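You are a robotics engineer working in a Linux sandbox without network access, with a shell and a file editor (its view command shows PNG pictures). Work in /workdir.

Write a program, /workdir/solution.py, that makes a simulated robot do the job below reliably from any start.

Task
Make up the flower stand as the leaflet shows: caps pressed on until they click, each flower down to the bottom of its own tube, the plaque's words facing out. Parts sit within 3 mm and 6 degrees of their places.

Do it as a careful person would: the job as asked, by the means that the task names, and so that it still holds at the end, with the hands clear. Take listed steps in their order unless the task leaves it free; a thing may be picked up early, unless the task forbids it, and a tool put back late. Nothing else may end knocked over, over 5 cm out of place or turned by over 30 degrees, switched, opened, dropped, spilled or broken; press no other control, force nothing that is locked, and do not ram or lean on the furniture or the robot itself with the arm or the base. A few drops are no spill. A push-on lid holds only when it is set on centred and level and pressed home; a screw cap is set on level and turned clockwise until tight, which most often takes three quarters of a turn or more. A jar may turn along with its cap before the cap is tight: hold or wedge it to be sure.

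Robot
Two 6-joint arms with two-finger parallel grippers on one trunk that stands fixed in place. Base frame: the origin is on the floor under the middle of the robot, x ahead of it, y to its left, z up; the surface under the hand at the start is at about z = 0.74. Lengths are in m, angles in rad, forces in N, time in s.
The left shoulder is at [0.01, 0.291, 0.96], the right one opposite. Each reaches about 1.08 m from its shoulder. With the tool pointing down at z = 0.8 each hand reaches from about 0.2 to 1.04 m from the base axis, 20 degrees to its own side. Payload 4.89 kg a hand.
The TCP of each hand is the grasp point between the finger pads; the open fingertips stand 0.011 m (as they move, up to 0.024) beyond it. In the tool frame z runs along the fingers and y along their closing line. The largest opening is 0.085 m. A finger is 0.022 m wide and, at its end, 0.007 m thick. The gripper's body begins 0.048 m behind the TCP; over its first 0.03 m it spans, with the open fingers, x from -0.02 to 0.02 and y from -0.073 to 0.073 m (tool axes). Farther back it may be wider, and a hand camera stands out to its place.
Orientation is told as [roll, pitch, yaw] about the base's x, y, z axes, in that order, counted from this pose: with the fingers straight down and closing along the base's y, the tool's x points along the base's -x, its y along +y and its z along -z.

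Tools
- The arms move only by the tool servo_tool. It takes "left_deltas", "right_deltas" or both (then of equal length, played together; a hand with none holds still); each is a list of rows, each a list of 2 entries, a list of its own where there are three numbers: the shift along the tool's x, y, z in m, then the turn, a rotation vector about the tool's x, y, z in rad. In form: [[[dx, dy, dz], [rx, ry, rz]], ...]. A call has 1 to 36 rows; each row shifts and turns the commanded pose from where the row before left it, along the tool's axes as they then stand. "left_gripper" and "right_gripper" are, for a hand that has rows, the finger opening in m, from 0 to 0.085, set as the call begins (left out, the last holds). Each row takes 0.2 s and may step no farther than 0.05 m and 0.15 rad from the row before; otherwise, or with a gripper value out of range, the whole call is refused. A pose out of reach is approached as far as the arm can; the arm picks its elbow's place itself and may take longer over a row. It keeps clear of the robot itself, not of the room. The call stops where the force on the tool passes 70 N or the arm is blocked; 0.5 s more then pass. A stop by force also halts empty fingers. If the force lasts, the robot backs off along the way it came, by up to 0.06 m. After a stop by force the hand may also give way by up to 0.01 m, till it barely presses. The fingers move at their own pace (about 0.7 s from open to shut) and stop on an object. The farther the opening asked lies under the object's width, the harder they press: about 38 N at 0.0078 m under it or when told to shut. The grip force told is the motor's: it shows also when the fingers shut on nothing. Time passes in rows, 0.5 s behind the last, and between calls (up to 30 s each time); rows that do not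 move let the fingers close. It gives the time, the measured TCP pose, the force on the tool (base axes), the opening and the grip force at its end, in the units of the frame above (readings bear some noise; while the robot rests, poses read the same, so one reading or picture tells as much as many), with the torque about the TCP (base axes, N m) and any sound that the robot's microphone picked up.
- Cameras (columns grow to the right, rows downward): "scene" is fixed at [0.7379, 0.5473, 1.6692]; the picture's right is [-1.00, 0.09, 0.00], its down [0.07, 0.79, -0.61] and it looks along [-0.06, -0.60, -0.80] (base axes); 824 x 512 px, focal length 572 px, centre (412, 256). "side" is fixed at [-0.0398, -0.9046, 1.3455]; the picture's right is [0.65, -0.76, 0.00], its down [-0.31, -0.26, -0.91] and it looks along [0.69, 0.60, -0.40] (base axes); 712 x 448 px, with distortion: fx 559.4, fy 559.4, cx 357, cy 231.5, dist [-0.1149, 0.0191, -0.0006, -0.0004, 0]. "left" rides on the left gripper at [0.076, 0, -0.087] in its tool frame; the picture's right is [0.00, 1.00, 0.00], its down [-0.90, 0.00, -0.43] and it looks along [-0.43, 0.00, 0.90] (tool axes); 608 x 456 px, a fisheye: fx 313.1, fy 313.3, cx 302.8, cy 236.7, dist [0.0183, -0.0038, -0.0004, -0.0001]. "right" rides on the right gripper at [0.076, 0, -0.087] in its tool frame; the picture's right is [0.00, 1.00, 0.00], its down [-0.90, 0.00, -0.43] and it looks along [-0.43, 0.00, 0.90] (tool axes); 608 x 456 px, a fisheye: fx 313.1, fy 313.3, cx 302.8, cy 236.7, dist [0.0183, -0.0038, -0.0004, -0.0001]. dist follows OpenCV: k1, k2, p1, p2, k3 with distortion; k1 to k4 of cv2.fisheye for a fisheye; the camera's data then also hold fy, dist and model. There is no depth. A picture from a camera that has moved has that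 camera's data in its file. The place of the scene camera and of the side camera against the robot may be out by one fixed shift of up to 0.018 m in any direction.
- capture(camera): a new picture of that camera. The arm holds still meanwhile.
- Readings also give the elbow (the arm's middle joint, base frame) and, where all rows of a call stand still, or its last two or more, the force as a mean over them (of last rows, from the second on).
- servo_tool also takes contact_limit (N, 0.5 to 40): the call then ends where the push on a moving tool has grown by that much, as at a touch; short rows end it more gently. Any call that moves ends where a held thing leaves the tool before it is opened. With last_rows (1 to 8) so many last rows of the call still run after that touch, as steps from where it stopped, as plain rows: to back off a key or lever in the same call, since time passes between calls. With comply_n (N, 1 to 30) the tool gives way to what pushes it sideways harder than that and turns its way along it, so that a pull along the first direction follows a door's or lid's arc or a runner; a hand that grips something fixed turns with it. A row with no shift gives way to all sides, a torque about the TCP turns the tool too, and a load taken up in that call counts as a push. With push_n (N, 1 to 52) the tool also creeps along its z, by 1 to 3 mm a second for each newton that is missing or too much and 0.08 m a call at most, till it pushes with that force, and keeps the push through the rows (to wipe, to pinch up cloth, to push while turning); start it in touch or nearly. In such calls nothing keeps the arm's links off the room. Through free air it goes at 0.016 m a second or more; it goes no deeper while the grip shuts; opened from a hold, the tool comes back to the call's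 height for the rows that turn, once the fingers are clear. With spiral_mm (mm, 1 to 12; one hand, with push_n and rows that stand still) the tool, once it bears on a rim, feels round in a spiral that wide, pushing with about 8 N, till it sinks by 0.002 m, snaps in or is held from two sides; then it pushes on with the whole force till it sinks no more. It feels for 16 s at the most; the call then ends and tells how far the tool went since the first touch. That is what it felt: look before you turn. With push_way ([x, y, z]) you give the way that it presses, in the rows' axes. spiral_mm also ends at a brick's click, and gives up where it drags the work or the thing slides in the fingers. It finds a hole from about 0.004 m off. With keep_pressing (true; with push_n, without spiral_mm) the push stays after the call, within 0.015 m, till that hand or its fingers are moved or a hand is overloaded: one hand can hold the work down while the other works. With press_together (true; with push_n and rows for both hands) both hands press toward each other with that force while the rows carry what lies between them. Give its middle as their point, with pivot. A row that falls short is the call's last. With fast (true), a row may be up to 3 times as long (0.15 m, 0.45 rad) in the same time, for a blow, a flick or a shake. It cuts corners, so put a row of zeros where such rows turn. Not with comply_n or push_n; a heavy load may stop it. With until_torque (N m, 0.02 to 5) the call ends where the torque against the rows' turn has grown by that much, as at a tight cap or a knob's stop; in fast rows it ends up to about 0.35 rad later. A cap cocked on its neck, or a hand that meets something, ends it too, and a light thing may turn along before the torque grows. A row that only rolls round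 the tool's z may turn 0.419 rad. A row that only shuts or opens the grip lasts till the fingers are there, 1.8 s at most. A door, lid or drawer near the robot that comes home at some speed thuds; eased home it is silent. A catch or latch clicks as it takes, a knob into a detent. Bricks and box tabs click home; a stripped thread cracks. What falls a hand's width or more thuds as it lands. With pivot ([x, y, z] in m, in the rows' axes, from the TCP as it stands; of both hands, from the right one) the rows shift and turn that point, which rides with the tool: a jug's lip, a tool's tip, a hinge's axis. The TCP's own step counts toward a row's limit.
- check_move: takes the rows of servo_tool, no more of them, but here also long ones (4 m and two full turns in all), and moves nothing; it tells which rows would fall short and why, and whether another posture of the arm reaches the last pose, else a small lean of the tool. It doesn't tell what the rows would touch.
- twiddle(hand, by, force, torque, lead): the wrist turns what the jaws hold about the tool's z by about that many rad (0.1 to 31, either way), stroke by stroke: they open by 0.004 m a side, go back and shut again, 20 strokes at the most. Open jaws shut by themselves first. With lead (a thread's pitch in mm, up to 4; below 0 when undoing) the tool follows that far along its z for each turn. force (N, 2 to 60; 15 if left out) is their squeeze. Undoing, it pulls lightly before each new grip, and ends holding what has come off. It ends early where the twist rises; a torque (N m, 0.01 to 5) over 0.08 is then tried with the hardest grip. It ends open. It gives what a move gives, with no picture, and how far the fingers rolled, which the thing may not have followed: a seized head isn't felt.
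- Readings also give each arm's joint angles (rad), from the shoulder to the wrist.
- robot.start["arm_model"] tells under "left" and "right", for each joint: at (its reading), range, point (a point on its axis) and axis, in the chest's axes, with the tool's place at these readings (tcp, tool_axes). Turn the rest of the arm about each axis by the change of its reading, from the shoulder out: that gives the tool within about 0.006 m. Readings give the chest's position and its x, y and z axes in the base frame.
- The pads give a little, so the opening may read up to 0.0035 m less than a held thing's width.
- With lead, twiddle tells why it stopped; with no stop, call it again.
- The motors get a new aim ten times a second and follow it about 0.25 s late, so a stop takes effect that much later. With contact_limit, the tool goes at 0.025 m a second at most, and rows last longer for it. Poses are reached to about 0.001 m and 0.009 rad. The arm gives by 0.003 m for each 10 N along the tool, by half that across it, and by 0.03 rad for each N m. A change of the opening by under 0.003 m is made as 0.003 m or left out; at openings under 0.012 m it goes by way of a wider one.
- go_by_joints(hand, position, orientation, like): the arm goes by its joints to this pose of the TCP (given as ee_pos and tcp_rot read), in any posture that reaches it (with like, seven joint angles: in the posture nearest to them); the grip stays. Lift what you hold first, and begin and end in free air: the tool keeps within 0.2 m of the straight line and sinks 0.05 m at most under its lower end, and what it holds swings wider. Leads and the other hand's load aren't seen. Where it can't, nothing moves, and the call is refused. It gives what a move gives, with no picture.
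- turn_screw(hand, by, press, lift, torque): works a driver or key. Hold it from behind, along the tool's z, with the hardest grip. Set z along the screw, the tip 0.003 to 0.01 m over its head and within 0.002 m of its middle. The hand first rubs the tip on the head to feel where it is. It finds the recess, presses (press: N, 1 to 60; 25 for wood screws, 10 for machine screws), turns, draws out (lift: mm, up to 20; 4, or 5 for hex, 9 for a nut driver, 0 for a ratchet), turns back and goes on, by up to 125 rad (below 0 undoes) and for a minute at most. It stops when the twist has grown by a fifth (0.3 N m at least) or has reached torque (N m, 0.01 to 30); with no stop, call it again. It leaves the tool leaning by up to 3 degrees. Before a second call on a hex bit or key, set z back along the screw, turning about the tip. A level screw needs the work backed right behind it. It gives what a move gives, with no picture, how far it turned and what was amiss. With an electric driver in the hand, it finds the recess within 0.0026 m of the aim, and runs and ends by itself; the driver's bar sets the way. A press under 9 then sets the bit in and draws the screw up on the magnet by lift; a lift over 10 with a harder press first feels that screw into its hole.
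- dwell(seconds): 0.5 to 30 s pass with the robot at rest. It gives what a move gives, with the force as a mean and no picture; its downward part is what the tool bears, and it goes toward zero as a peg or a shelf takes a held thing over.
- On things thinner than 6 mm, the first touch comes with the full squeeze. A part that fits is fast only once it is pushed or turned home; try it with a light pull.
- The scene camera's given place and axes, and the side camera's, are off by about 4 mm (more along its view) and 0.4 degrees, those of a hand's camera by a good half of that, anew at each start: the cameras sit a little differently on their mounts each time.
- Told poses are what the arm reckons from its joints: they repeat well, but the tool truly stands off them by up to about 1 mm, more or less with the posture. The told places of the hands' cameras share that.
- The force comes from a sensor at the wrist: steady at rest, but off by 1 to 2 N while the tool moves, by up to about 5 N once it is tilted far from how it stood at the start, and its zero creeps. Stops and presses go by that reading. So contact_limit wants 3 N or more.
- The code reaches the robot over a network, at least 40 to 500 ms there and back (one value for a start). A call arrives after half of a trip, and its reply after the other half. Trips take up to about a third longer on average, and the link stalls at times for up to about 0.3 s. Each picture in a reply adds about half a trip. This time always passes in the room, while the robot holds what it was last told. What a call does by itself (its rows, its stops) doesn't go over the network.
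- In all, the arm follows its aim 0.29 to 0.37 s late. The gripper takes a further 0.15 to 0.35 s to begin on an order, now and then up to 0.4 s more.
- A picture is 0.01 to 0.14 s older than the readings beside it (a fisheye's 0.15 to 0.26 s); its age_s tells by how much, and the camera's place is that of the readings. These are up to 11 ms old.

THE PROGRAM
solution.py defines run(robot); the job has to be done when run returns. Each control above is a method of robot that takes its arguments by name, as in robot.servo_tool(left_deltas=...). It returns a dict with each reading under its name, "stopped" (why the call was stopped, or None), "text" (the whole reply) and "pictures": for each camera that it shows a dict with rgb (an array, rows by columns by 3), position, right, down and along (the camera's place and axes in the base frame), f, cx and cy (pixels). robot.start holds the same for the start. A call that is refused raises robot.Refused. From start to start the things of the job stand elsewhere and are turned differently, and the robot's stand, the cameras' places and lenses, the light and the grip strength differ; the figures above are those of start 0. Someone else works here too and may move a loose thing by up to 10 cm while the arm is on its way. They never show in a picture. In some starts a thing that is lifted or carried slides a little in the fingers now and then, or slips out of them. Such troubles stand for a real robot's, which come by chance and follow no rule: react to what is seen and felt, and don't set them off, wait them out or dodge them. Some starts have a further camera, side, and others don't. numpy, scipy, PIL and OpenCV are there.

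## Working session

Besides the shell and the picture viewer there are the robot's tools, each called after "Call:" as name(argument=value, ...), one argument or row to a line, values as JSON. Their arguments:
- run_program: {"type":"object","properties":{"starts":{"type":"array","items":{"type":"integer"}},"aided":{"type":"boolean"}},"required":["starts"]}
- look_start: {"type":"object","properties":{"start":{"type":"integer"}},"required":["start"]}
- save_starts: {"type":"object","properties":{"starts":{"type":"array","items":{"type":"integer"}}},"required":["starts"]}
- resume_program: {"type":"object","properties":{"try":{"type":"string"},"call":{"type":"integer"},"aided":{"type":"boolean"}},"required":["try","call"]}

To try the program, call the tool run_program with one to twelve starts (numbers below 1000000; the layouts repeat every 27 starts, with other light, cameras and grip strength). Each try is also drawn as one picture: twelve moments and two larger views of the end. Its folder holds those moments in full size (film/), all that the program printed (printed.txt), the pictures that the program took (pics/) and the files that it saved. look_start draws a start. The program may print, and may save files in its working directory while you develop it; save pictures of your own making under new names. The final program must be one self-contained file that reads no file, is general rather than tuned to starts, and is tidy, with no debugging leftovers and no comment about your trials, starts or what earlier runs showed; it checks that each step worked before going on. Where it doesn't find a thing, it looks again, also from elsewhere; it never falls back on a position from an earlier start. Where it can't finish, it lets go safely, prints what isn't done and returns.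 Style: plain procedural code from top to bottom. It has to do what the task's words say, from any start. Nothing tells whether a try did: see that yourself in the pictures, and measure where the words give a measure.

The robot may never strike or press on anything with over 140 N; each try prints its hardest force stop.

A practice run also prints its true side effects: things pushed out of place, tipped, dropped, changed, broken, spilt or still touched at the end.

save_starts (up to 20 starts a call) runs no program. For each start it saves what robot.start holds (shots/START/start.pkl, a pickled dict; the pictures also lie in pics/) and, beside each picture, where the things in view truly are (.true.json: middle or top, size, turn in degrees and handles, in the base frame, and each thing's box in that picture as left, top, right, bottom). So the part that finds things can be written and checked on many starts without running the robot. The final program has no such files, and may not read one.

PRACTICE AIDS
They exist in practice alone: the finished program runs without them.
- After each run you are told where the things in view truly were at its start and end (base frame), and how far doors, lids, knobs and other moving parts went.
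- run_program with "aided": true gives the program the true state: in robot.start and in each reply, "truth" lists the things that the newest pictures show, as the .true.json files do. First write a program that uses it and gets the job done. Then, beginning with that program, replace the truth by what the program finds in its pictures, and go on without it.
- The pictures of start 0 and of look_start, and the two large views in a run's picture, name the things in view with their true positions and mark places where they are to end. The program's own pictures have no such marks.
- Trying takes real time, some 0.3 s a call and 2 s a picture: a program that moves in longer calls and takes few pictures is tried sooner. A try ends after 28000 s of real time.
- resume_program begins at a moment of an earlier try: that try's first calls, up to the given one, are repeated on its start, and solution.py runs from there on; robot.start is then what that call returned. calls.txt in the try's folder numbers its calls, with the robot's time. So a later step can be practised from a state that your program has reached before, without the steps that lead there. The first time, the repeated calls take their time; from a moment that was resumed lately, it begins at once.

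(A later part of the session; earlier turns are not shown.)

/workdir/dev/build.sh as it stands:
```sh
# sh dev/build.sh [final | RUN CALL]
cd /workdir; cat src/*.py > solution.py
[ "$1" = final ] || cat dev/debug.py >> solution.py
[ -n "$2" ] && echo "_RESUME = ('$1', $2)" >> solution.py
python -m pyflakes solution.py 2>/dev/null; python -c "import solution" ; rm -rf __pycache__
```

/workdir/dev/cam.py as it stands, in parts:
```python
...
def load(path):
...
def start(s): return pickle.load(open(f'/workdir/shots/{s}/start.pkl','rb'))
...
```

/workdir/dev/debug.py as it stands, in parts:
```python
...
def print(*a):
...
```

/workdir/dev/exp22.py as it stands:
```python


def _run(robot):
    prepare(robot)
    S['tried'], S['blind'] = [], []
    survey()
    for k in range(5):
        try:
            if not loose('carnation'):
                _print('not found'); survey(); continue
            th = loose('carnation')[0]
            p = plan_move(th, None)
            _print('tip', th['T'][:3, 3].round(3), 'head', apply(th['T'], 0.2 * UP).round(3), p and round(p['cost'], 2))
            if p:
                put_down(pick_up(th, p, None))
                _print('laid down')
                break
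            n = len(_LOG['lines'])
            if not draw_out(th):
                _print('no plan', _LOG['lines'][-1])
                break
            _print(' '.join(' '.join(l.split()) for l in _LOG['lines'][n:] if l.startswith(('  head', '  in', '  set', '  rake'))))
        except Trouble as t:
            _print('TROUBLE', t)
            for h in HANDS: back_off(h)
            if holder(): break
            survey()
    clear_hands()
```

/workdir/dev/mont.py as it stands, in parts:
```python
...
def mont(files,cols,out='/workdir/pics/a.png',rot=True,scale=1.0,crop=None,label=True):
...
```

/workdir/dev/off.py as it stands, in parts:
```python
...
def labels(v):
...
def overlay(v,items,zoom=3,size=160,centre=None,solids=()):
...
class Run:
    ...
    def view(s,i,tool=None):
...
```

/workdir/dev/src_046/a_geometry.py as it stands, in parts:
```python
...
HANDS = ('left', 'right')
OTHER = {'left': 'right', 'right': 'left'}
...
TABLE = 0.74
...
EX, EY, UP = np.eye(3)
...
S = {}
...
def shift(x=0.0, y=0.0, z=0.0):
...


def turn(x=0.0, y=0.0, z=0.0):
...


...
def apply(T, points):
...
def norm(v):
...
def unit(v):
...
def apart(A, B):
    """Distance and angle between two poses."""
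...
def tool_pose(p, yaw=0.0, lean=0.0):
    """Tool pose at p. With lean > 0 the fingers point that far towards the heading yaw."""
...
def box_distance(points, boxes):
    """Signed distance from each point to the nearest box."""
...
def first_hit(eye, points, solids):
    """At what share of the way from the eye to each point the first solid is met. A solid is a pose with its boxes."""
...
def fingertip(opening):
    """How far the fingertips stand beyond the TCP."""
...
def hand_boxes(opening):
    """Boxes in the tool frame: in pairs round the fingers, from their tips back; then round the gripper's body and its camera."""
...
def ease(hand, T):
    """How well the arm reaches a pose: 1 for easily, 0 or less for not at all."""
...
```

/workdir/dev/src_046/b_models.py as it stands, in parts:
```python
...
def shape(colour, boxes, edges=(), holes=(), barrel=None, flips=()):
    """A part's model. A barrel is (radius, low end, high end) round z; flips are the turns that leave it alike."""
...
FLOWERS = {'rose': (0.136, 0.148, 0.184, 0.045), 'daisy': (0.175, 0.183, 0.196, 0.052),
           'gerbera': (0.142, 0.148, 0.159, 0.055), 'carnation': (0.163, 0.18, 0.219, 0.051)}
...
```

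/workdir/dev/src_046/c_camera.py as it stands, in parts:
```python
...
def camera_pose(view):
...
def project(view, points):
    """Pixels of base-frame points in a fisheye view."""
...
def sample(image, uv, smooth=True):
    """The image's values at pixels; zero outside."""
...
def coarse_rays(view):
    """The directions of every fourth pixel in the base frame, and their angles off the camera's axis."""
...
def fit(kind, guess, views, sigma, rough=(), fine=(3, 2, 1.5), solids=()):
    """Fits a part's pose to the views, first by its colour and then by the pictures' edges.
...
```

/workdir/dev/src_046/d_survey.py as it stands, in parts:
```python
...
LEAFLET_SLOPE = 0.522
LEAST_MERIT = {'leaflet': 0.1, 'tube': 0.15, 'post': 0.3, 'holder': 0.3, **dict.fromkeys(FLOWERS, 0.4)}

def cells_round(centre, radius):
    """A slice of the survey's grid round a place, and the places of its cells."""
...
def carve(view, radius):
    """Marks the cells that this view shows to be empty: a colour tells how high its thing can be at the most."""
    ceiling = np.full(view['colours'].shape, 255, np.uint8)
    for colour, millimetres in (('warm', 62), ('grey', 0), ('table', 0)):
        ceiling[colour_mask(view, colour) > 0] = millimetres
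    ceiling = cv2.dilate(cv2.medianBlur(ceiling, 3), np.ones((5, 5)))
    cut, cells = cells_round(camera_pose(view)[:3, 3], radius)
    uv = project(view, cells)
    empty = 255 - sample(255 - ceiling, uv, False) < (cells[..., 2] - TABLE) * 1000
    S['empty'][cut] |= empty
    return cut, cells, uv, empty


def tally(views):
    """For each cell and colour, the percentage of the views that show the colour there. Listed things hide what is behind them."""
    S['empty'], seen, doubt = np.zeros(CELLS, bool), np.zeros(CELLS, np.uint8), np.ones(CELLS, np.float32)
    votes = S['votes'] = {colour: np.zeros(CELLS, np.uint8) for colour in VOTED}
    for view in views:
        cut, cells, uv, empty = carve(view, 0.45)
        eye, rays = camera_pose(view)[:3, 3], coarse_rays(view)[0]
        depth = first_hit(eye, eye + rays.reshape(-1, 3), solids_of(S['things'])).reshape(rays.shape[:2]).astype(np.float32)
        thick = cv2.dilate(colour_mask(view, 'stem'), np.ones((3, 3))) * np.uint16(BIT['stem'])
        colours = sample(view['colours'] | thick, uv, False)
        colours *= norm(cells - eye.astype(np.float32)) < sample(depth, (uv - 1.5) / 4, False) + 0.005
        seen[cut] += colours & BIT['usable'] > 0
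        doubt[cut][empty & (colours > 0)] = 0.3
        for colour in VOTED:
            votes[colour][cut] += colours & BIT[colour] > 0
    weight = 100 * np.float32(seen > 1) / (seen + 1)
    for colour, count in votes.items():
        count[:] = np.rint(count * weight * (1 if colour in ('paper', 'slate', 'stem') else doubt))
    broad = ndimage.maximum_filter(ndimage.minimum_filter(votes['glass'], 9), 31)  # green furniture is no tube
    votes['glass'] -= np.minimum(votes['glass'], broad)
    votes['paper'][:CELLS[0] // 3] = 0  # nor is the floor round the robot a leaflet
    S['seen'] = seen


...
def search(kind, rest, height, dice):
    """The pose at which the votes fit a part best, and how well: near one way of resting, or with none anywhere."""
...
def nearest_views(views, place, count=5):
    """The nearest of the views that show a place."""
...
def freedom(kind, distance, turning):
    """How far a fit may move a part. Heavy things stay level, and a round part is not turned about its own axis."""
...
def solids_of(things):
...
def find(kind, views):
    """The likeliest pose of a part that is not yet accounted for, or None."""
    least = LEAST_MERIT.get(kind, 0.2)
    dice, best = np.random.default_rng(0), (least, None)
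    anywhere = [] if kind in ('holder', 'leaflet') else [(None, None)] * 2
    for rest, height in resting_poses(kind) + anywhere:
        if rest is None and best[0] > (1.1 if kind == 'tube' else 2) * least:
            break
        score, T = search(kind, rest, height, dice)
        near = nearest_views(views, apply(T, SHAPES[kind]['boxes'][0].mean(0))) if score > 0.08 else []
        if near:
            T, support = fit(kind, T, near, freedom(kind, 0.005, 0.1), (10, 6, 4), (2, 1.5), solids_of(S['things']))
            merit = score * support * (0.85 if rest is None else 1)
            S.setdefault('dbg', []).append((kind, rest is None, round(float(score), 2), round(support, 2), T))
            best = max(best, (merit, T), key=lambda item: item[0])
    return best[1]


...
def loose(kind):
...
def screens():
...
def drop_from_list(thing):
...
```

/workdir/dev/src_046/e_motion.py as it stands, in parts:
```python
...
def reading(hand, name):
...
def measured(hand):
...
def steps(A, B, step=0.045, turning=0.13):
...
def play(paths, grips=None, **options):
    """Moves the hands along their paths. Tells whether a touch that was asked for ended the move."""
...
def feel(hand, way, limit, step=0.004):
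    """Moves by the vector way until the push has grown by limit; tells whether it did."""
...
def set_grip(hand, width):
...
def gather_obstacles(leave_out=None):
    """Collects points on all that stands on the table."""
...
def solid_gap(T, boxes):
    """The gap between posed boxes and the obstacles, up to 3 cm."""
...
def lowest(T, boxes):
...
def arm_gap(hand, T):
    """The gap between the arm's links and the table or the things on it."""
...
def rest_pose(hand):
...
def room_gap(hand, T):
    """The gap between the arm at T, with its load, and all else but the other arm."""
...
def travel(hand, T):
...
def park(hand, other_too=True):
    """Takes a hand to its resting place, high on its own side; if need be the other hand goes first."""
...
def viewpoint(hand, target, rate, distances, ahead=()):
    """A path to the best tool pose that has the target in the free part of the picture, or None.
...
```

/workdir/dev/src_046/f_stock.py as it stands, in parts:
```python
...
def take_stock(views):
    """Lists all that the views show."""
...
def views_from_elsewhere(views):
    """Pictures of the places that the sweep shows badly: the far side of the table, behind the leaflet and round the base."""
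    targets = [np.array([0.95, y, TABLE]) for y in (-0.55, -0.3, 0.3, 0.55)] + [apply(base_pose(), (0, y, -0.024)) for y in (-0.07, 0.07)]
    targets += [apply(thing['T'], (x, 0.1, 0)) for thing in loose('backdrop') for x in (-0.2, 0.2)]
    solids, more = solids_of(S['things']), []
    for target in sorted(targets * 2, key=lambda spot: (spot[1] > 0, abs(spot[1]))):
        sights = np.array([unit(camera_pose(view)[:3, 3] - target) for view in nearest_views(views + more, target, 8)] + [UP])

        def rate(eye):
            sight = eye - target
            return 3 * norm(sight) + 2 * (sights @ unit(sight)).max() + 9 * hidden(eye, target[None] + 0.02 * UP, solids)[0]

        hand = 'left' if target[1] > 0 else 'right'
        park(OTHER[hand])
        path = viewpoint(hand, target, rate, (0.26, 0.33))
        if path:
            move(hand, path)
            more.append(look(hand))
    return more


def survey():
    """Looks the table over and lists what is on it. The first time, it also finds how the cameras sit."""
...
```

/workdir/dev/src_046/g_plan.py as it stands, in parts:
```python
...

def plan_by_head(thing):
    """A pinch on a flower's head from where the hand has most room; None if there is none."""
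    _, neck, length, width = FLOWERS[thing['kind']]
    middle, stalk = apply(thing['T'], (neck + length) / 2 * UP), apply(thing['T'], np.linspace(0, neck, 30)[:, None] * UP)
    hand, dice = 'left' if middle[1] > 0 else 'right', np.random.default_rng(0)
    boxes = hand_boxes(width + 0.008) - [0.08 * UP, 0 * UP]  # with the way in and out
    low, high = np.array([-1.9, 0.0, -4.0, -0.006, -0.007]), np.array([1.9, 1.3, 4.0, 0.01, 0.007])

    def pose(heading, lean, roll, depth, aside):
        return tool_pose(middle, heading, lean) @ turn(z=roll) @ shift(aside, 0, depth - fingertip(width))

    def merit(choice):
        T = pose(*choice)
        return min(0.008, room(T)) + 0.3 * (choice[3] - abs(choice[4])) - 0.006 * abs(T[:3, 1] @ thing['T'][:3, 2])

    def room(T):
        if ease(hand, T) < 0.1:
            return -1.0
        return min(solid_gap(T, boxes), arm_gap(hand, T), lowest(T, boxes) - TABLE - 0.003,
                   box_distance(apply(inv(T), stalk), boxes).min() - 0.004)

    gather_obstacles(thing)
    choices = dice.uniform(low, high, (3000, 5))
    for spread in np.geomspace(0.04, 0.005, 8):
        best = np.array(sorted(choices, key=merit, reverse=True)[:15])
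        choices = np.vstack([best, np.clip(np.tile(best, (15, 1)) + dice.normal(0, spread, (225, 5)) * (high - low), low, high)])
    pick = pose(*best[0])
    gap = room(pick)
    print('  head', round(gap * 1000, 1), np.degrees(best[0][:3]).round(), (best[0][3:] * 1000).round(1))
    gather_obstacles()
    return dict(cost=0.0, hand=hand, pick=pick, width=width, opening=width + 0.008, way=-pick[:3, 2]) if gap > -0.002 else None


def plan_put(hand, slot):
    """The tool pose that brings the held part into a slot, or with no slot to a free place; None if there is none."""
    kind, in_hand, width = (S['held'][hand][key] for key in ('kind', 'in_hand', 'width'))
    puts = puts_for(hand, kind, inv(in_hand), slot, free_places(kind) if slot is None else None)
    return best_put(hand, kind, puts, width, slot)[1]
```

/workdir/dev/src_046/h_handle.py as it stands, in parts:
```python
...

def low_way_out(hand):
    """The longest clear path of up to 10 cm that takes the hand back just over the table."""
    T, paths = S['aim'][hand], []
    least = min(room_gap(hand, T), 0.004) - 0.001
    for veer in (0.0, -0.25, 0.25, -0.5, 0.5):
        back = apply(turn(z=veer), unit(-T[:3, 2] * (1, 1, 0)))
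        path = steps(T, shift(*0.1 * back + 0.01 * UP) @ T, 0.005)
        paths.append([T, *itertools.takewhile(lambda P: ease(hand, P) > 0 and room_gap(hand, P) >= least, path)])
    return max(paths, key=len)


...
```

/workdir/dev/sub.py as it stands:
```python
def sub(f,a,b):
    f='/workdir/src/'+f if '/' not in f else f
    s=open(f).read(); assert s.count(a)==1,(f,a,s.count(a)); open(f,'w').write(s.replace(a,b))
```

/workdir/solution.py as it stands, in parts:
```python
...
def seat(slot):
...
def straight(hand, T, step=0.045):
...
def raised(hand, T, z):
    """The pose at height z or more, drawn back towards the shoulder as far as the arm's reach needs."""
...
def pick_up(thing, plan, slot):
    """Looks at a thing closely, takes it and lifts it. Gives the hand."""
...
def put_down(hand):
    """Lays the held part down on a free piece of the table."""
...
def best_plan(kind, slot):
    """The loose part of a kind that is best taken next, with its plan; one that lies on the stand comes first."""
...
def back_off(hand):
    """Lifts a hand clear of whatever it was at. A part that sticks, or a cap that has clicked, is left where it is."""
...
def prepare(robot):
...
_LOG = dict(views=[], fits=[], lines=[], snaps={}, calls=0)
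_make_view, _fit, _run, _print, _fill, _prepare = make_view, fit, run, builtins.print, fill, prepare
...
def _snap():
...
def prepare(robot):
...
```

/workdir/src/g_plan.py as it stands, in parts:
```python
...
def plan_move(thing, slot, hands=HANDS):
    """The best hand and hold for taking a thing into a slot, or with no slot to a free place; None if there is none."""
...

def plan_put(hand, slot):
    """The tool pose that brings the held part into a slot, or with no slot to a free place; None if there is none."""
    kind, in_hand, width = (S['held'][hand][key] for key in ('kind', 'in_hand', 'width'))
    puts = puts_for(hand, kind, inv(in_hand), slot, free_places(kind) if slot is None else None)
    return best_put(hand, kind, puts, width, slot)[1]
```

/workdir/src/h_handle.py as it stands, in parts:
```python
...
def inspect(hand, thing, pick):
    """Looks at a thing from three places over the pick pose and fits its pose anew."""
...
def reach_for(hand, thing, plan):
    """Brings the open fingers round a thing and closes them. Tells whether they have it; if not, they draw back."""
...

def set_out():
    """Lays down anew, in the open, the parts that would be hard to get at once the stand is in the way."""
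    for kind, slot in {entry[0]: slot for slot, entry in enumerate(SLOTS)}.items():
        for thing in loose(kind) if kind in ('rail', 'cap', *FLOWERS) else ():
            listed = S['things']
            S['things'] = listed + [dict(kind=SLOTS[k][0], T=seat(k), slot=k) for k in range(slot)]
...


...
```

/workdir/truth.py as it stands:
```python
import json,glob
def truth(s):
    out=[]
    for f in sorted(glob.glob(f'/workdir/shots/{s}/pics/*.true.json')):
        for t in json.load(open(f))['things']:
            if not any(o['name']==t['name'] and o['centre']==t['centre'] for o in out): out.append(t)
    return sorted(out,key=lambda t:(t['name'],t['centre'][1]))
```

View /workdir/pics/a.png

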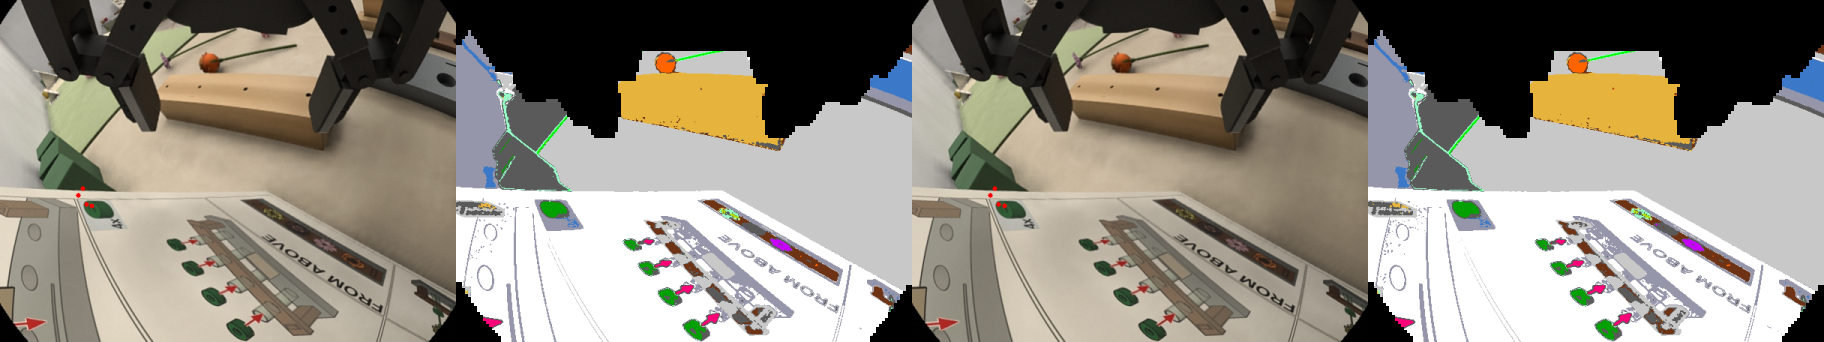

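```bash
cd /workdir && cp dev/src_046/g_plan.py dev/src_046/h_handle.py src/ && cat > /tmp/e.py <<'E'
exec(open('/workdir/dev/sub.py').read())
sub('d_survey.py','''    """Marks the cells that this view shows to be empty: a colour tells how high its thing can be at the most."""
''','''    """Marks the cells that this view shows to be empty: a colour tells how high its thing can be at the most.

    Gives the cells' slice, their pixels, which of them the leaflet leaves in sight, and which are empty.
    """
''')
sub('d_survey.py','''    cut, cells = cells_round(camera_pose(view)[:3, 3], radius)
    uv = project(view, cells)
    empty = 255 - sample(255 - ceiling, uv, False) < (cells[..., 2] - TABLE) * 1000
    S['empty'][cut] |= empty
    return cut, cells, uv, empty
''','''    eye, rays = camera_pose(view)[:3, 3], coarse_rays(view)[0]
    depth = first_hit(eye, eye + rays.reshape(-1, 3), solids_of(screens())).reshape(rays.shape[:2]).astype(np.float32)
    cut, cells = cells_round(eye, radius)
    uv = project(view, cells)
    in_sight = norm(cells - eye.astype(np.float32)) < sample(cv2.erode(depth, np.ones((3, 3))), (uv - 1.5) / 4, False) + 0.005
    empty = in_sight & (255 - sample(255 - ceiling, uv, False) < (cells[..., 2] - TABLE) * 1000)
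    S['empty'][cut] |= empty
    return cut, uv, in_sight, empty
''')
sub('d_survey.py',''' Listed things hide what is behind them."""''','"""')
sub('d_survey.py','''        cut, cells, uv, empty = carve(view, 0.45)
        eye, rays = camera_pose(view)[:3, 3], coarse_rays(view)[0]
        depth = first_hit(eye, eye + rays.reshape(-1, 3), solids_of(S['things'])).reshape(rays.shape[:2]).astype(np.float32)
''','''        cut, uv, in_sight, empty = carve(view, 0.45)
''')
sub('d_survey.py','''        colours = sample(view['colours'] | thick, uv, False)
        colours *= norm(cells - eye.astype(np.float32)) < sample(depth, (uv - 1.5) / 4, False) + 0.005
''','''        colours = sample(view['colours'] | thick, uv, False) * in_sight
''')
s=open('/workdir/src/g_plan.py').read()
a=s.index('def plan_by_head'); b=s.index('def plan_put(')
new='''def plan_by_head(thing):
    """How to get at a flower's head from where the hand has most room; None if there is no way.

    The open fingers go round the head of a flower that lies; the shut fingers go over the head of one that stands on it.
    """
    _, neck, length, width = FLOWERS[thing['kind']]
    middle, stalk = apply(thing['T'], (neck + length) / 2 * UP), apply(thing['T'], np.linspace(0, neck, 30)[:, None] * UP)
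    hand, dice = 'left' if middle[1] > 0 else 'right', np.random.default_rng(0)
    lies = abs(thing['T'][2, 2]) < 0.5
    wide, over = (width + 0.008, 0.0) if lies else (0.0, width / 2 + 0.011)
    boxes = hand_boxes(wide) - [0.08 * UP, 0 * UP]  # with the way in and out
    low, high = np.array([-1.9, 0.0, -4.0, 0.0, -0.005]), np.array([1.9, 1.3, 4.0, 0.01, 0.005])

    def pose(heading, lean, roll, depth, aside):
        return tool_pose(middle, heading, lean) @ shift(-over, 0, depth - fingertip(wide)) @ turn(z=roll) @ shift(x=aside)

    def room(T):
        if ease(hand, T) < 0.1:
            return -1.0
        return min(solid_gap(T, boxes), arm_gap(hand, T), lowest(T, boxes) - TABLE - 0.003,
                   box_distance(apply(inv(T), stalk), boxes).min() - 0.004)

    def merit(choice):
        T = pose(*choice)
        return min(0.008, room(T)) + 0.6 * choice[3] - 0.3 * abs(choice[4]) - 0.006 * lies * abs(T[:3, 1] @ thing['T'][:3, 2])

    gather_obstacles(thing)
    choices = dice.uniform(low, high, (3000, 5))
    for spread in np.geomspace(0.04, 0.005, 8):
        best = np.array(sorted(choices, key=merit, reverse=True)[:15])
        choices = np.vstack([best, np.clip(np.tile(best, (15, 1)) + dice.normal(0, spread, (225, 5)) * (high - low), low, high)])
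    pick = pose(*best[0])
    gap = room(pick)
    print('  head', round(gap * 1000, 1), np.degrees(best[0][:3]).round(), (best[0][3:] * 1000).round(1))
    gather_obstacles()
    return dict(cost=0.0, hand=hand, pick=pick, width=width, opening=wide, way=-pick[:3, 2]) if gap > -0.004 else None


'''
open('/workdir/src/g_plan.py','w').write(s[:a]+new+s[b:])
s=open('/workdir/src/h_handle.py').read()
a=s.index('def low_way_out'); b=s.index('def set_out(')
new='''def drag(hand, length):
    """Takes the hand back just over the table, by the length or as far as any way is clear."""
    T, paths = S['aim'][hand], []
    least = min(room_gap(hand, T), 0.008) - 0.001
    for veer in (0.0, -0.25, 0.25, -0.5, 0.5):
        back = apply(turn(z=veer), unit(-T[:3, 2] * (1, 1, 0)))
        path = steps(T, shift(*length * (back + 0.05 * UP)) @ T, 0.005)
        paths.append([T, *itertools.takewhile(lambda P: ease(hand, P) > 0 and room_gap(hand, P) >= least, path)])
    end = max(paths, key=len)[-1]
    for _ in range(3):
        try:
            play({hand: steps(S['aim'][hand], end, 0.005)}, contact_limit=8)
            return
        except Trouble as trouble:  # a head that has only turned between the pads is still held
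            print('TROUBLE', trouble, reading(hand, 'gripper_force'))
            if reading(hand, 'gripper_force') < 1:
                return


def draw_out(thing):
    """Drags a flower whose stem is out of reach some way into the open by its head, and looks anew. Tells whether it could try."""
    plan = plan_by_head(thing)
    if plan:
        park(OTHER[plan['hand']])
        inspect(plan['hand'], thing, plan['pick'])
        plan = plan_by_head(thing)
    if not plan:
        return False
    hand = plan['hand']
    if not plan['opening']:
        set_grip(hand, 0.0)
        travel(hand, shift(*0.05 * plan['way']) @ plan['pick'])
        feel(hand, -0.05 * plan['way'], 5, 0.005)
        feel(hand, -0.01 * UP, 3, 0.003)
    if not plan['opening'] or reach_for(hand, thing, plan):
        drop_from_list(thing)
        gather_obstacles()
        drag(hand, 0.1 if plan['opening'] else 0.06)
        print('  drawn', (measured(hand) - plan['pick'])[:3, 3].round(3), reading(hand, 'gripper_force'))
        set_grip(hand, plan['opening'])
    survey()
    return True


'''
open('/workdir/src/h_handle.py','w').write(s[:a]+new+s[b:])
E
python /tmp/e.py; cat > /tmp/a.py <<'E'
exec(open('/workdir/dev/off.py').read())
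np.set_printoptions(precision=3)
_p=print
def hmap():
    D=S['obstacles'].data; im=np.zeros((650,400,3),np.uint8)
    px=lambda p:(int((p[0]-0.4)*500),int((0.65-p[1])*500))
    C=cv2.applyColorMap(np.arange(256,dtype=np.uint8)[None],cv2.COLORMAP_JET)[0]
    for p in D[np.argsort(D[:,2])]: cv2.circle(im,px(p),1,C[int(np.clip((p[2]-TABLE)/0.21*255,0,255))].tolist(),-1)
    return im
ims=[]
for run in ('047_start68','047_start95','047_start11','047_start38'):
    R=Run(run)
    n=next(i for i,l in enumerate(R.log['lines']) if l.startswith('  head'))
    V=[R.view(i) for i,l in enumerate(R.log['views']) if l['line']<=n]
    S['things']=[]; S['tried']=[]; S['blind']=[]; S['held']=dict.fromkeys(HANDS); S['aim']={h:rest_pose(h) for h in HANDS}; S['reading']=R.log['moves'][0]['r']
    take_stock(V); take_stock(V); ims.append(hmap())
    for k in FLOWERS:
        if not loose(k): _p(k,'missing'); continue
        th=loose(k)[0]; p=plan_move(th,None); _p(run,k,p and round(p['cost'],2))
        if not p: plan_by_head(th)
mont(ims,4,rot=False)
E
python /tmp/a.py 2>&1 | cut -c1-170 | grep -v "base found"
```

```text
  missing ['carnation']
  missing []
047_start68 rose 0.05
047_start68 daisy 0.11
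047_start68 gerbera 0.02
047_start68 carnation None
  head 2.6 [  72.   64. -229.] [ 9.1 -0. ]
  missing ['carnation']
  missing []
047_start95 rose 0.05
047_start95 daisy 0.1
047_start95 gerbera 0.02
047_start95 carnation None
  head 6.9 [ 72.  64. 126.] [6.3 2.6]
  missing ['tube']
  missing ['tube']
047_start11 rose 0.34
047_start11 daisy 1.56
047_start11 gerbera 0.03
047_start11 carnation None
  head 6.3 [ 47.  33. -14.] [ 2.9 -0.1]
  missing ['carnation']
  missing []
047_start38 rose 0.65
047_start38 daisy 1.65
047_start38 gerbera 0.02
047_start38 carnation None
  head 7.0 [ 47.  34. -14.] [1.8 0.3]
```

View /workdir/pics/a.png

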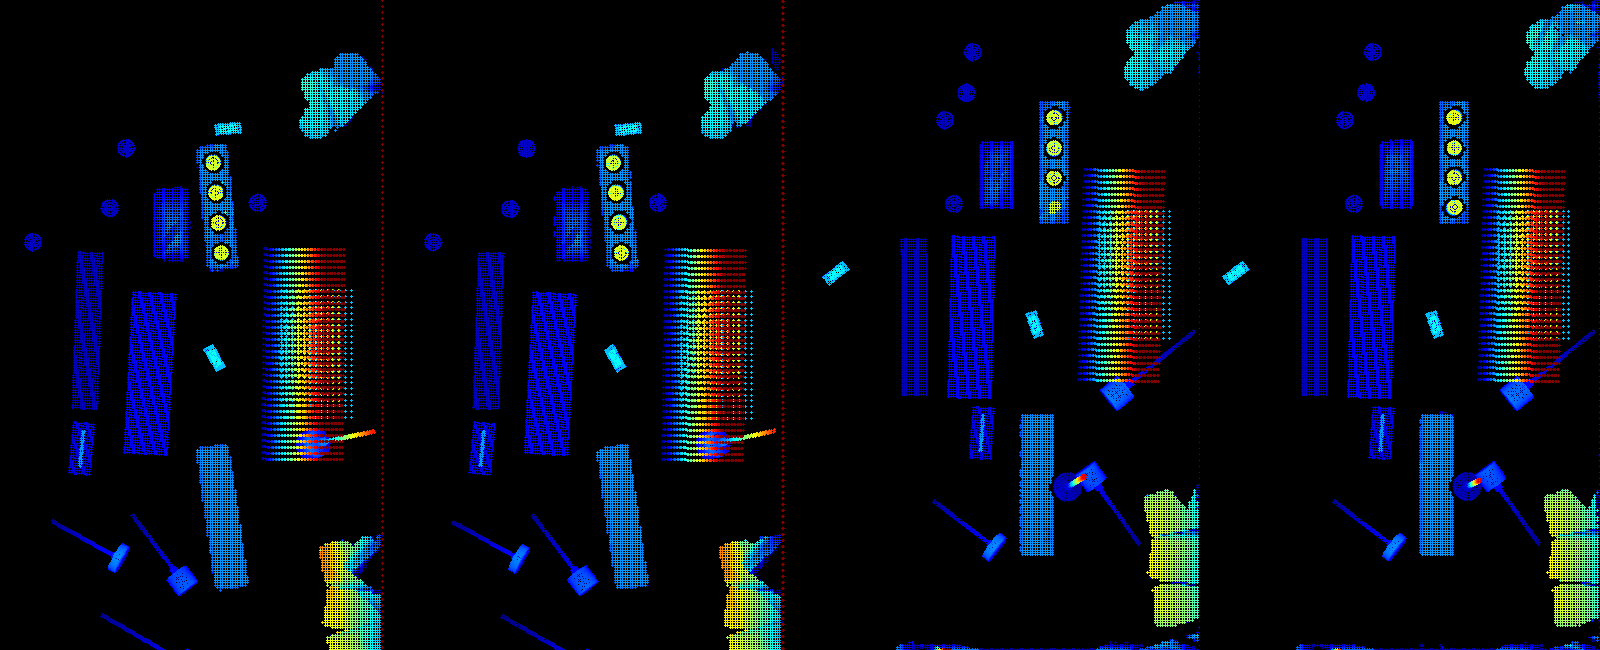

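```bash
cd /workdir && grep -n "missing" runs/047_start11/log.txt | head -4; grep -n "missing\|TROUBLE" runs/046_start92/log.txt | head; cat > /tmp/a.py <<'E'
exec(open('/workdir/dev/off.py').read())
np.set_printoptions(precision=3)
R=Run('047_start11')
n=next(i for i,l in enumerate(R.log['lines']) if l.startswith('  head'))
V=[R.view(i) for i,l in enumerate(R.log['views']) if l['line']<=n]
S['things']=[]; S['tried']=[]; S['blind']=[]; S['held']=dict.fromkeys(HANDS); S['aim']={h:rest_pose(h) for h in HANDS}; S['reading']=R.log['moves'][0]['r']
take_stock(V); S['dbg']=[]; take_stock(V)
for d in S['dbg']:
    if d[0]=='tube': print(d[:4],d[4][:3,3],d[4][:3,2])
T=shift(0.908,0.234,0.8055)
near=nearest_views(V,T[:3,3]); print([v['id'] for v in near])
print(fit('tube',T,near,freedom('tube',0.005,0.1),(10,6,4),(2,1.5),solids_of(S['things'])))
print(fit('tube',T,near,freedom('tube',0.005,0.1),(),(3,2,1.5),solids_of(S['things'])))
def lab(v):
    w=dict(v,rgb=labels(v)[:,:,::-1]); return overlay(w,[('tube',T)],2,160)
mont([overlay(v,[('tube',T)],2,160) for v in near]+[lab(v) for v in near],5)
E
python /tmp/a.py 2>&1 | cut -c1-170 | grep -v "base found"
```

```text
3:2   missing ['carnation']
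5:4   missing ['daisy', 'carnation']
7:6   missing []
15:14   missing ['carnation']
3:2   missing ['carnation']
5:4   missing ['carnation']
7:6   missing ['tube']
78:77 TROUBLE no loose tube was found
80:79   missing ['carnation']
83:82   missing []
224:223 TROUBLE the rose is not where it was seen
226:225   missing ['carnation']
228:227   missing []
276:275   missing []
  missing ['tube']
  missing ['tube']
('tube', False, 0.45, np.float64(0.52)) [0.91  0.415 0.807] [-0.03  -0.01   0.999]
('tube', False, 0.43, np.float64(0.52)) [0.91  0.415 0.806] [-0.031 -0.011  0.999]
('tube', False, 0.16, np.float64(0.15)) [ 1.116 -0.66   0.753] [ 0.998 -0.025 -0.053]
('tube', False, 0.4, np.float64(0.42)) [0.908 0.353 0.806] [0.011 0.024 1.   ]
('tube', False, 0.39, np.float64(0.4)) [0.908 0.353 0.806] [0.011 0.024 1.   ]
('tube', False, 0.16, np.float64(0.15)) [ 1.116 -0.66   0.753] [ 0.998 -0.025 -0.053]
('tube', False, 0.38, np.float64(0.49)) [0.909 0.293 0.805] [-0.01   0.009  1.   ]
('tube', False, 0.37, np.float64(0.46)) [0.909 0.293 0.805] [-0.013  0.003  1.   ]
('tube', False, 0.16, np.float64(0.15)) [ 1.116 -0.66   0.753] [ 0.998 -0.025 -0.053]
('tube', False, 0.38, np.float64(0.39)) [0.908 0.234 0.805] [0.035 0.091 0.995]
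('tube', False, 0.37, np.float64(0.4)) [0.908 0.234 0.8  ] [0.015 0.031 0.999]
('tube', False, 0.16, np.float64(0.15)) [ 1.116 -0.66   0.753] [ 0.998 -0.025 -0.052]
('tube', True, 0.47, np.float64(0.12)) [ 0.612 -0.592  0.926] [0.26  0.351 0.899]
('tube', True, 0.47, np.float64(0.1)) [ 0.612 -0.592  0.926] [0.221 0.355 0.908]
[28, 29, 31, 25, 30]
(array([[ 0.999, -0.001,  0.034,  0.908],
       [-0.001,  0.998,  0.069,  0.234],
       [-0.034, -0.069,  0.997,  0.805],
       [ 0.   ,  0.   ,  0.   ,  1.   ]]), np.float64(0.40816326530612246))
(array([[ 1.   ,  0.   , -0.004,  0.908],
       [ 0.   ,  1.   ,  0.002,  0.234],
       [ 0.004, -0.002,  1.   ,  0.806],
       [ 0.   ,  0.   ,  0.   ,  1.   ]]), np.float64(0.49834983498349833))
```

View /workdir/pics/a.png

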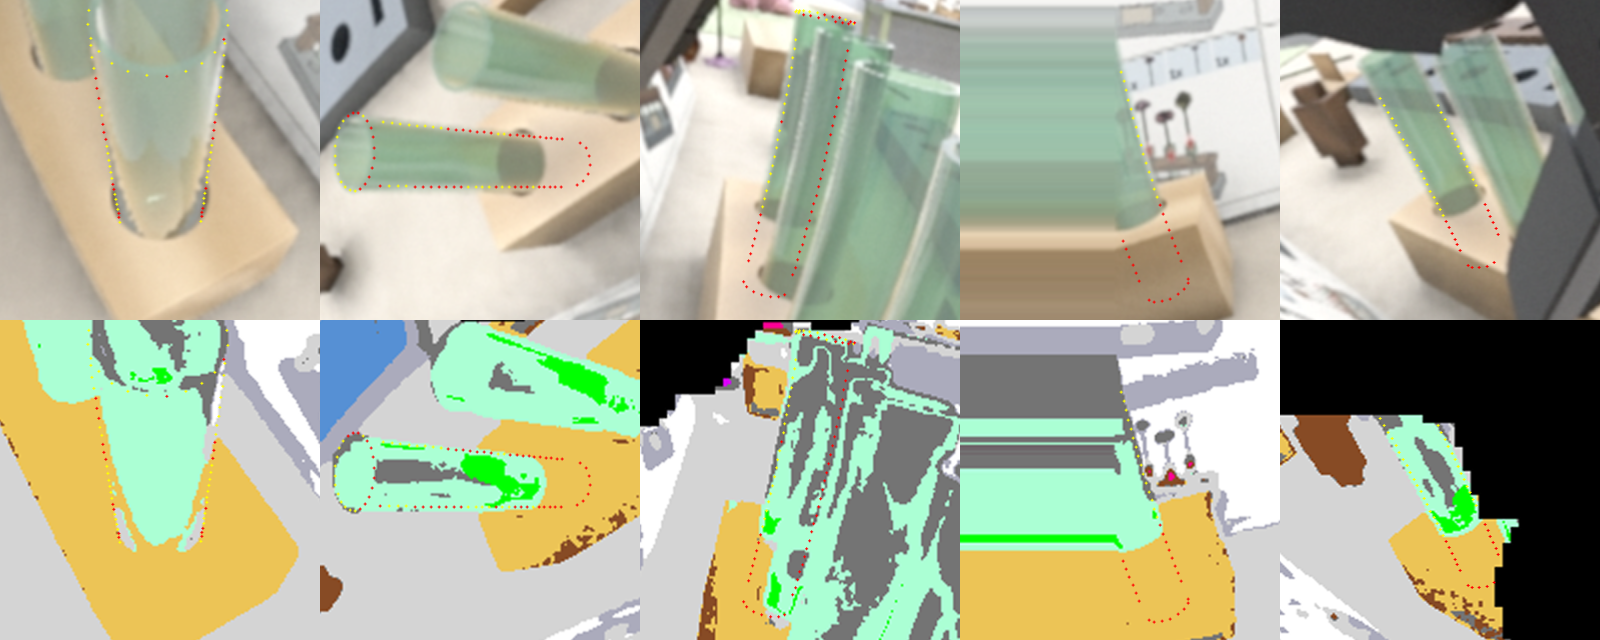

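```bash
cd /workdir && cat > /tmp/e.py <<'E'
exec(open('/workdir/dev/sub.py').read())
sub('d_survey.py',"'tube': 0.15,","'tube': 0.11,")
sub('d_survey.py',"(1.1 if kind == 'tube' else 2)","(1.5 if kind == 'tube' else 2)")
sub('f_stock.py',"""        path = viewpoint(hand, target, rate, (0.26, 0.33))
        if path:""","""        path = viewpoint(hand, target, rate, (0.26, 0.33))
        if path and apart(path[-1], S['aim'][hand])[0] > 0.01:""")
E
python /tmp/e.py; cat > /tmp/s.py <<'E'
import glob,pickle,re,collections,numpy as np
n=0; C=collections.Counter()
for d in sorted(glob.glob('/workdir/runs/0[34]*')):
    k=int(d.split('/')[-1][:3])
    if k<35 or k in (38,39,44,45,47): continue
    try: L=pickle.load(open(d+'/log.pkl','rb'))
    except Exception: continue
    n+=1
    for i,m in enumerate(L.get('moves',[])):
        if 'left the tool' in (m['r']['stopped'] or ''):
            kind=[l.split()[1] for l in L['lines'][:m['line']] if l.startswith('  look ')][-1]
            h=[x for x in m['rows'] if m['rows'][x]][0]
            prev=L['lines'][m['line']-1].split()[0]
            z0=L['moves'][i-1]['r'][h+'_ee_pos'][2]
            print(d.split('/')[-1],kind,prev,re.search(r'row \d+',m['r']['stopped']).group(),m['rows'][h],'dz',round(1000*(m['r'][h+'_ee_pos'][2]-z0)),'t',round(m['r']['time']))
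            C[kind]+=1
print(n,C)
E
python /tmp/s.py
```

```text
037_start0 carnation grip row 8 10 dz 36 t 232
037_start16 rose grip row 10 10 dz 51 t 948
041_start28 plaque grip row 10 10 dz 45 t 280
041_start37 rail grip row 10 10 dz 45 t 346
041_start37 gerbera grip row 10 10 dz 46 t 1000
042_start66 rail put row 5 7 dz 61 t 324
043_start36 plaque grip row 10 10 dz 50 t 306
043_start53 daisy grip row 6 10 dz 27 t 1120
043_start75 gerbera put row 3 32 dz 74 t 1076
046_start33 rail put row 5 8 dz 62 t 335
046_start65 carnation stage row 1 1 dz 0 t 1440
046_start92 carnation put row 4 36 dz 102 t 1803
046_start95 carnation grip row 2 22 dz 0 t 1282
046_start95 carnation grip row 5 22 dz 0 t 1470
51 Counter({'carnation': 5, 'rail': 3, 'plaque': 2, 'gerbera': 2, 'rose': 1, 'daisy': 1})
```

```bash
cd /workdir && python - <<'E'
s=open('dev/exp22.py').read()
s=s.replace("def _run(robot):\n    prepare(robot)\n    S['tried'], S['blind'] = [], []\n    survey()\n","def _carnation():\n")
s=s.replace("('  head', '  in', '  set', '  rake')","('  head', '  grip', '  drawn', 'TROU')")
s=s.replace("    for k in range(5):\n","""    for kind in ('daisy', 'rose'):
        th = loose(kind)[0]
        if th['T'][0, 3] > 0.88:
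            try: put_down(pick_up(th, plan_move(th, None), None))
            except Trouble as t:
                _print('TROUBLE', t)
                for h in HANDS: back_off(h)
                survey()
    for k in range(5):
""")
s+='''

def _drop():
    dice = np.random.default_rng(int(np.asarray(S['robot'].start['pictures']['left']['rgb']).sum()))
    hand = pick_up(*best_plan('plaque', 2), 2)
    share = dice.choice([0, 0, 0.3, 0.6, 1.0])
    T = S['aim'][hand]
    if share:
        T = raised(hand, T, dice.uniform(0.88, 0.94))
        straight(hand, T)
        T = shift(*share * (seat(2) - T)[:2, 3], 0) @ T
    straight(hand, shift(*dice.normal(0, 0.004, 2), 0) @ T @ turn(*dice.normal(0, 0.12, 3)))
    S['held'][hand] = None
    set_grip(hand, 0.02)
    play({hand: [S['aim'][hand]] * 5})
    print('DROPPED', share, _LOG['calls'], measured(hand)[:3, 3].round(3))
    _print(_LOG['lines'][-1])
    _LOG['snaps'][_LOG['calls']] = _snap()


def _run(robot):
    prepare(robot)
    S['tried'], S['blind'] = [], []
    survey()
    if not loose('carnation') or not plan_move(loose('carnation')[0], None):
        return _carnation()
    _drop()
    survey()
    _print([t['T'][:3, 3].round(3) for t in loose('plaque')], len(loose('block')))
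'''
open('dev/exp23.py','w').write(s)
E
cat > dev/names.py <<'E'
import symtable,builtins,sys,ast
src=open(sys.argv[1]).read(); top=symtable.symtable(src,'s','exec')
known={s.get_name() for s in top.get_symbols() if s.is_assigned() or s.is_imported() or s.is_namespace()}|set(dir(builtins))
used=set()
def walk(t):
    for s in t.get_symbols():
        if s.is_global() and s.is_referenced():
            used.add(s.get_name())
            if s.get_name() not in known: print('undefined',s.get_name(),'in',t.get_name())
        if t.get_type()=='function' and s.is_local() and not s.is_referenced() and s.get_name() not in ('_','.0') and not any(s.get_name() in [x.get_name() for x in c.get_symbols() if x.is_free()] for c in t.get_children()) and len(sys.argv)>2: print('unused',s.get_name(),'in',t.get_name())
    for c in t.get_children(): walk(c)
walk(top)
if len(sys.argv)>2: print('unused globals',[s.get_name() for s in top.get_symbols() if (s.is_assigned() or s.is_imported()) and s.get_name() not in used and not s.is_referenced()])
E
sed -i 's/python -m pyflakes solution.py 2>\/dev\/null/python dev\/names.py solution.py/' dev/build.sh; sh dev/build.sh; cat dev/exp23.py >> solution.py; python dev/names.py solution.py
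```

```text
(no output)
```

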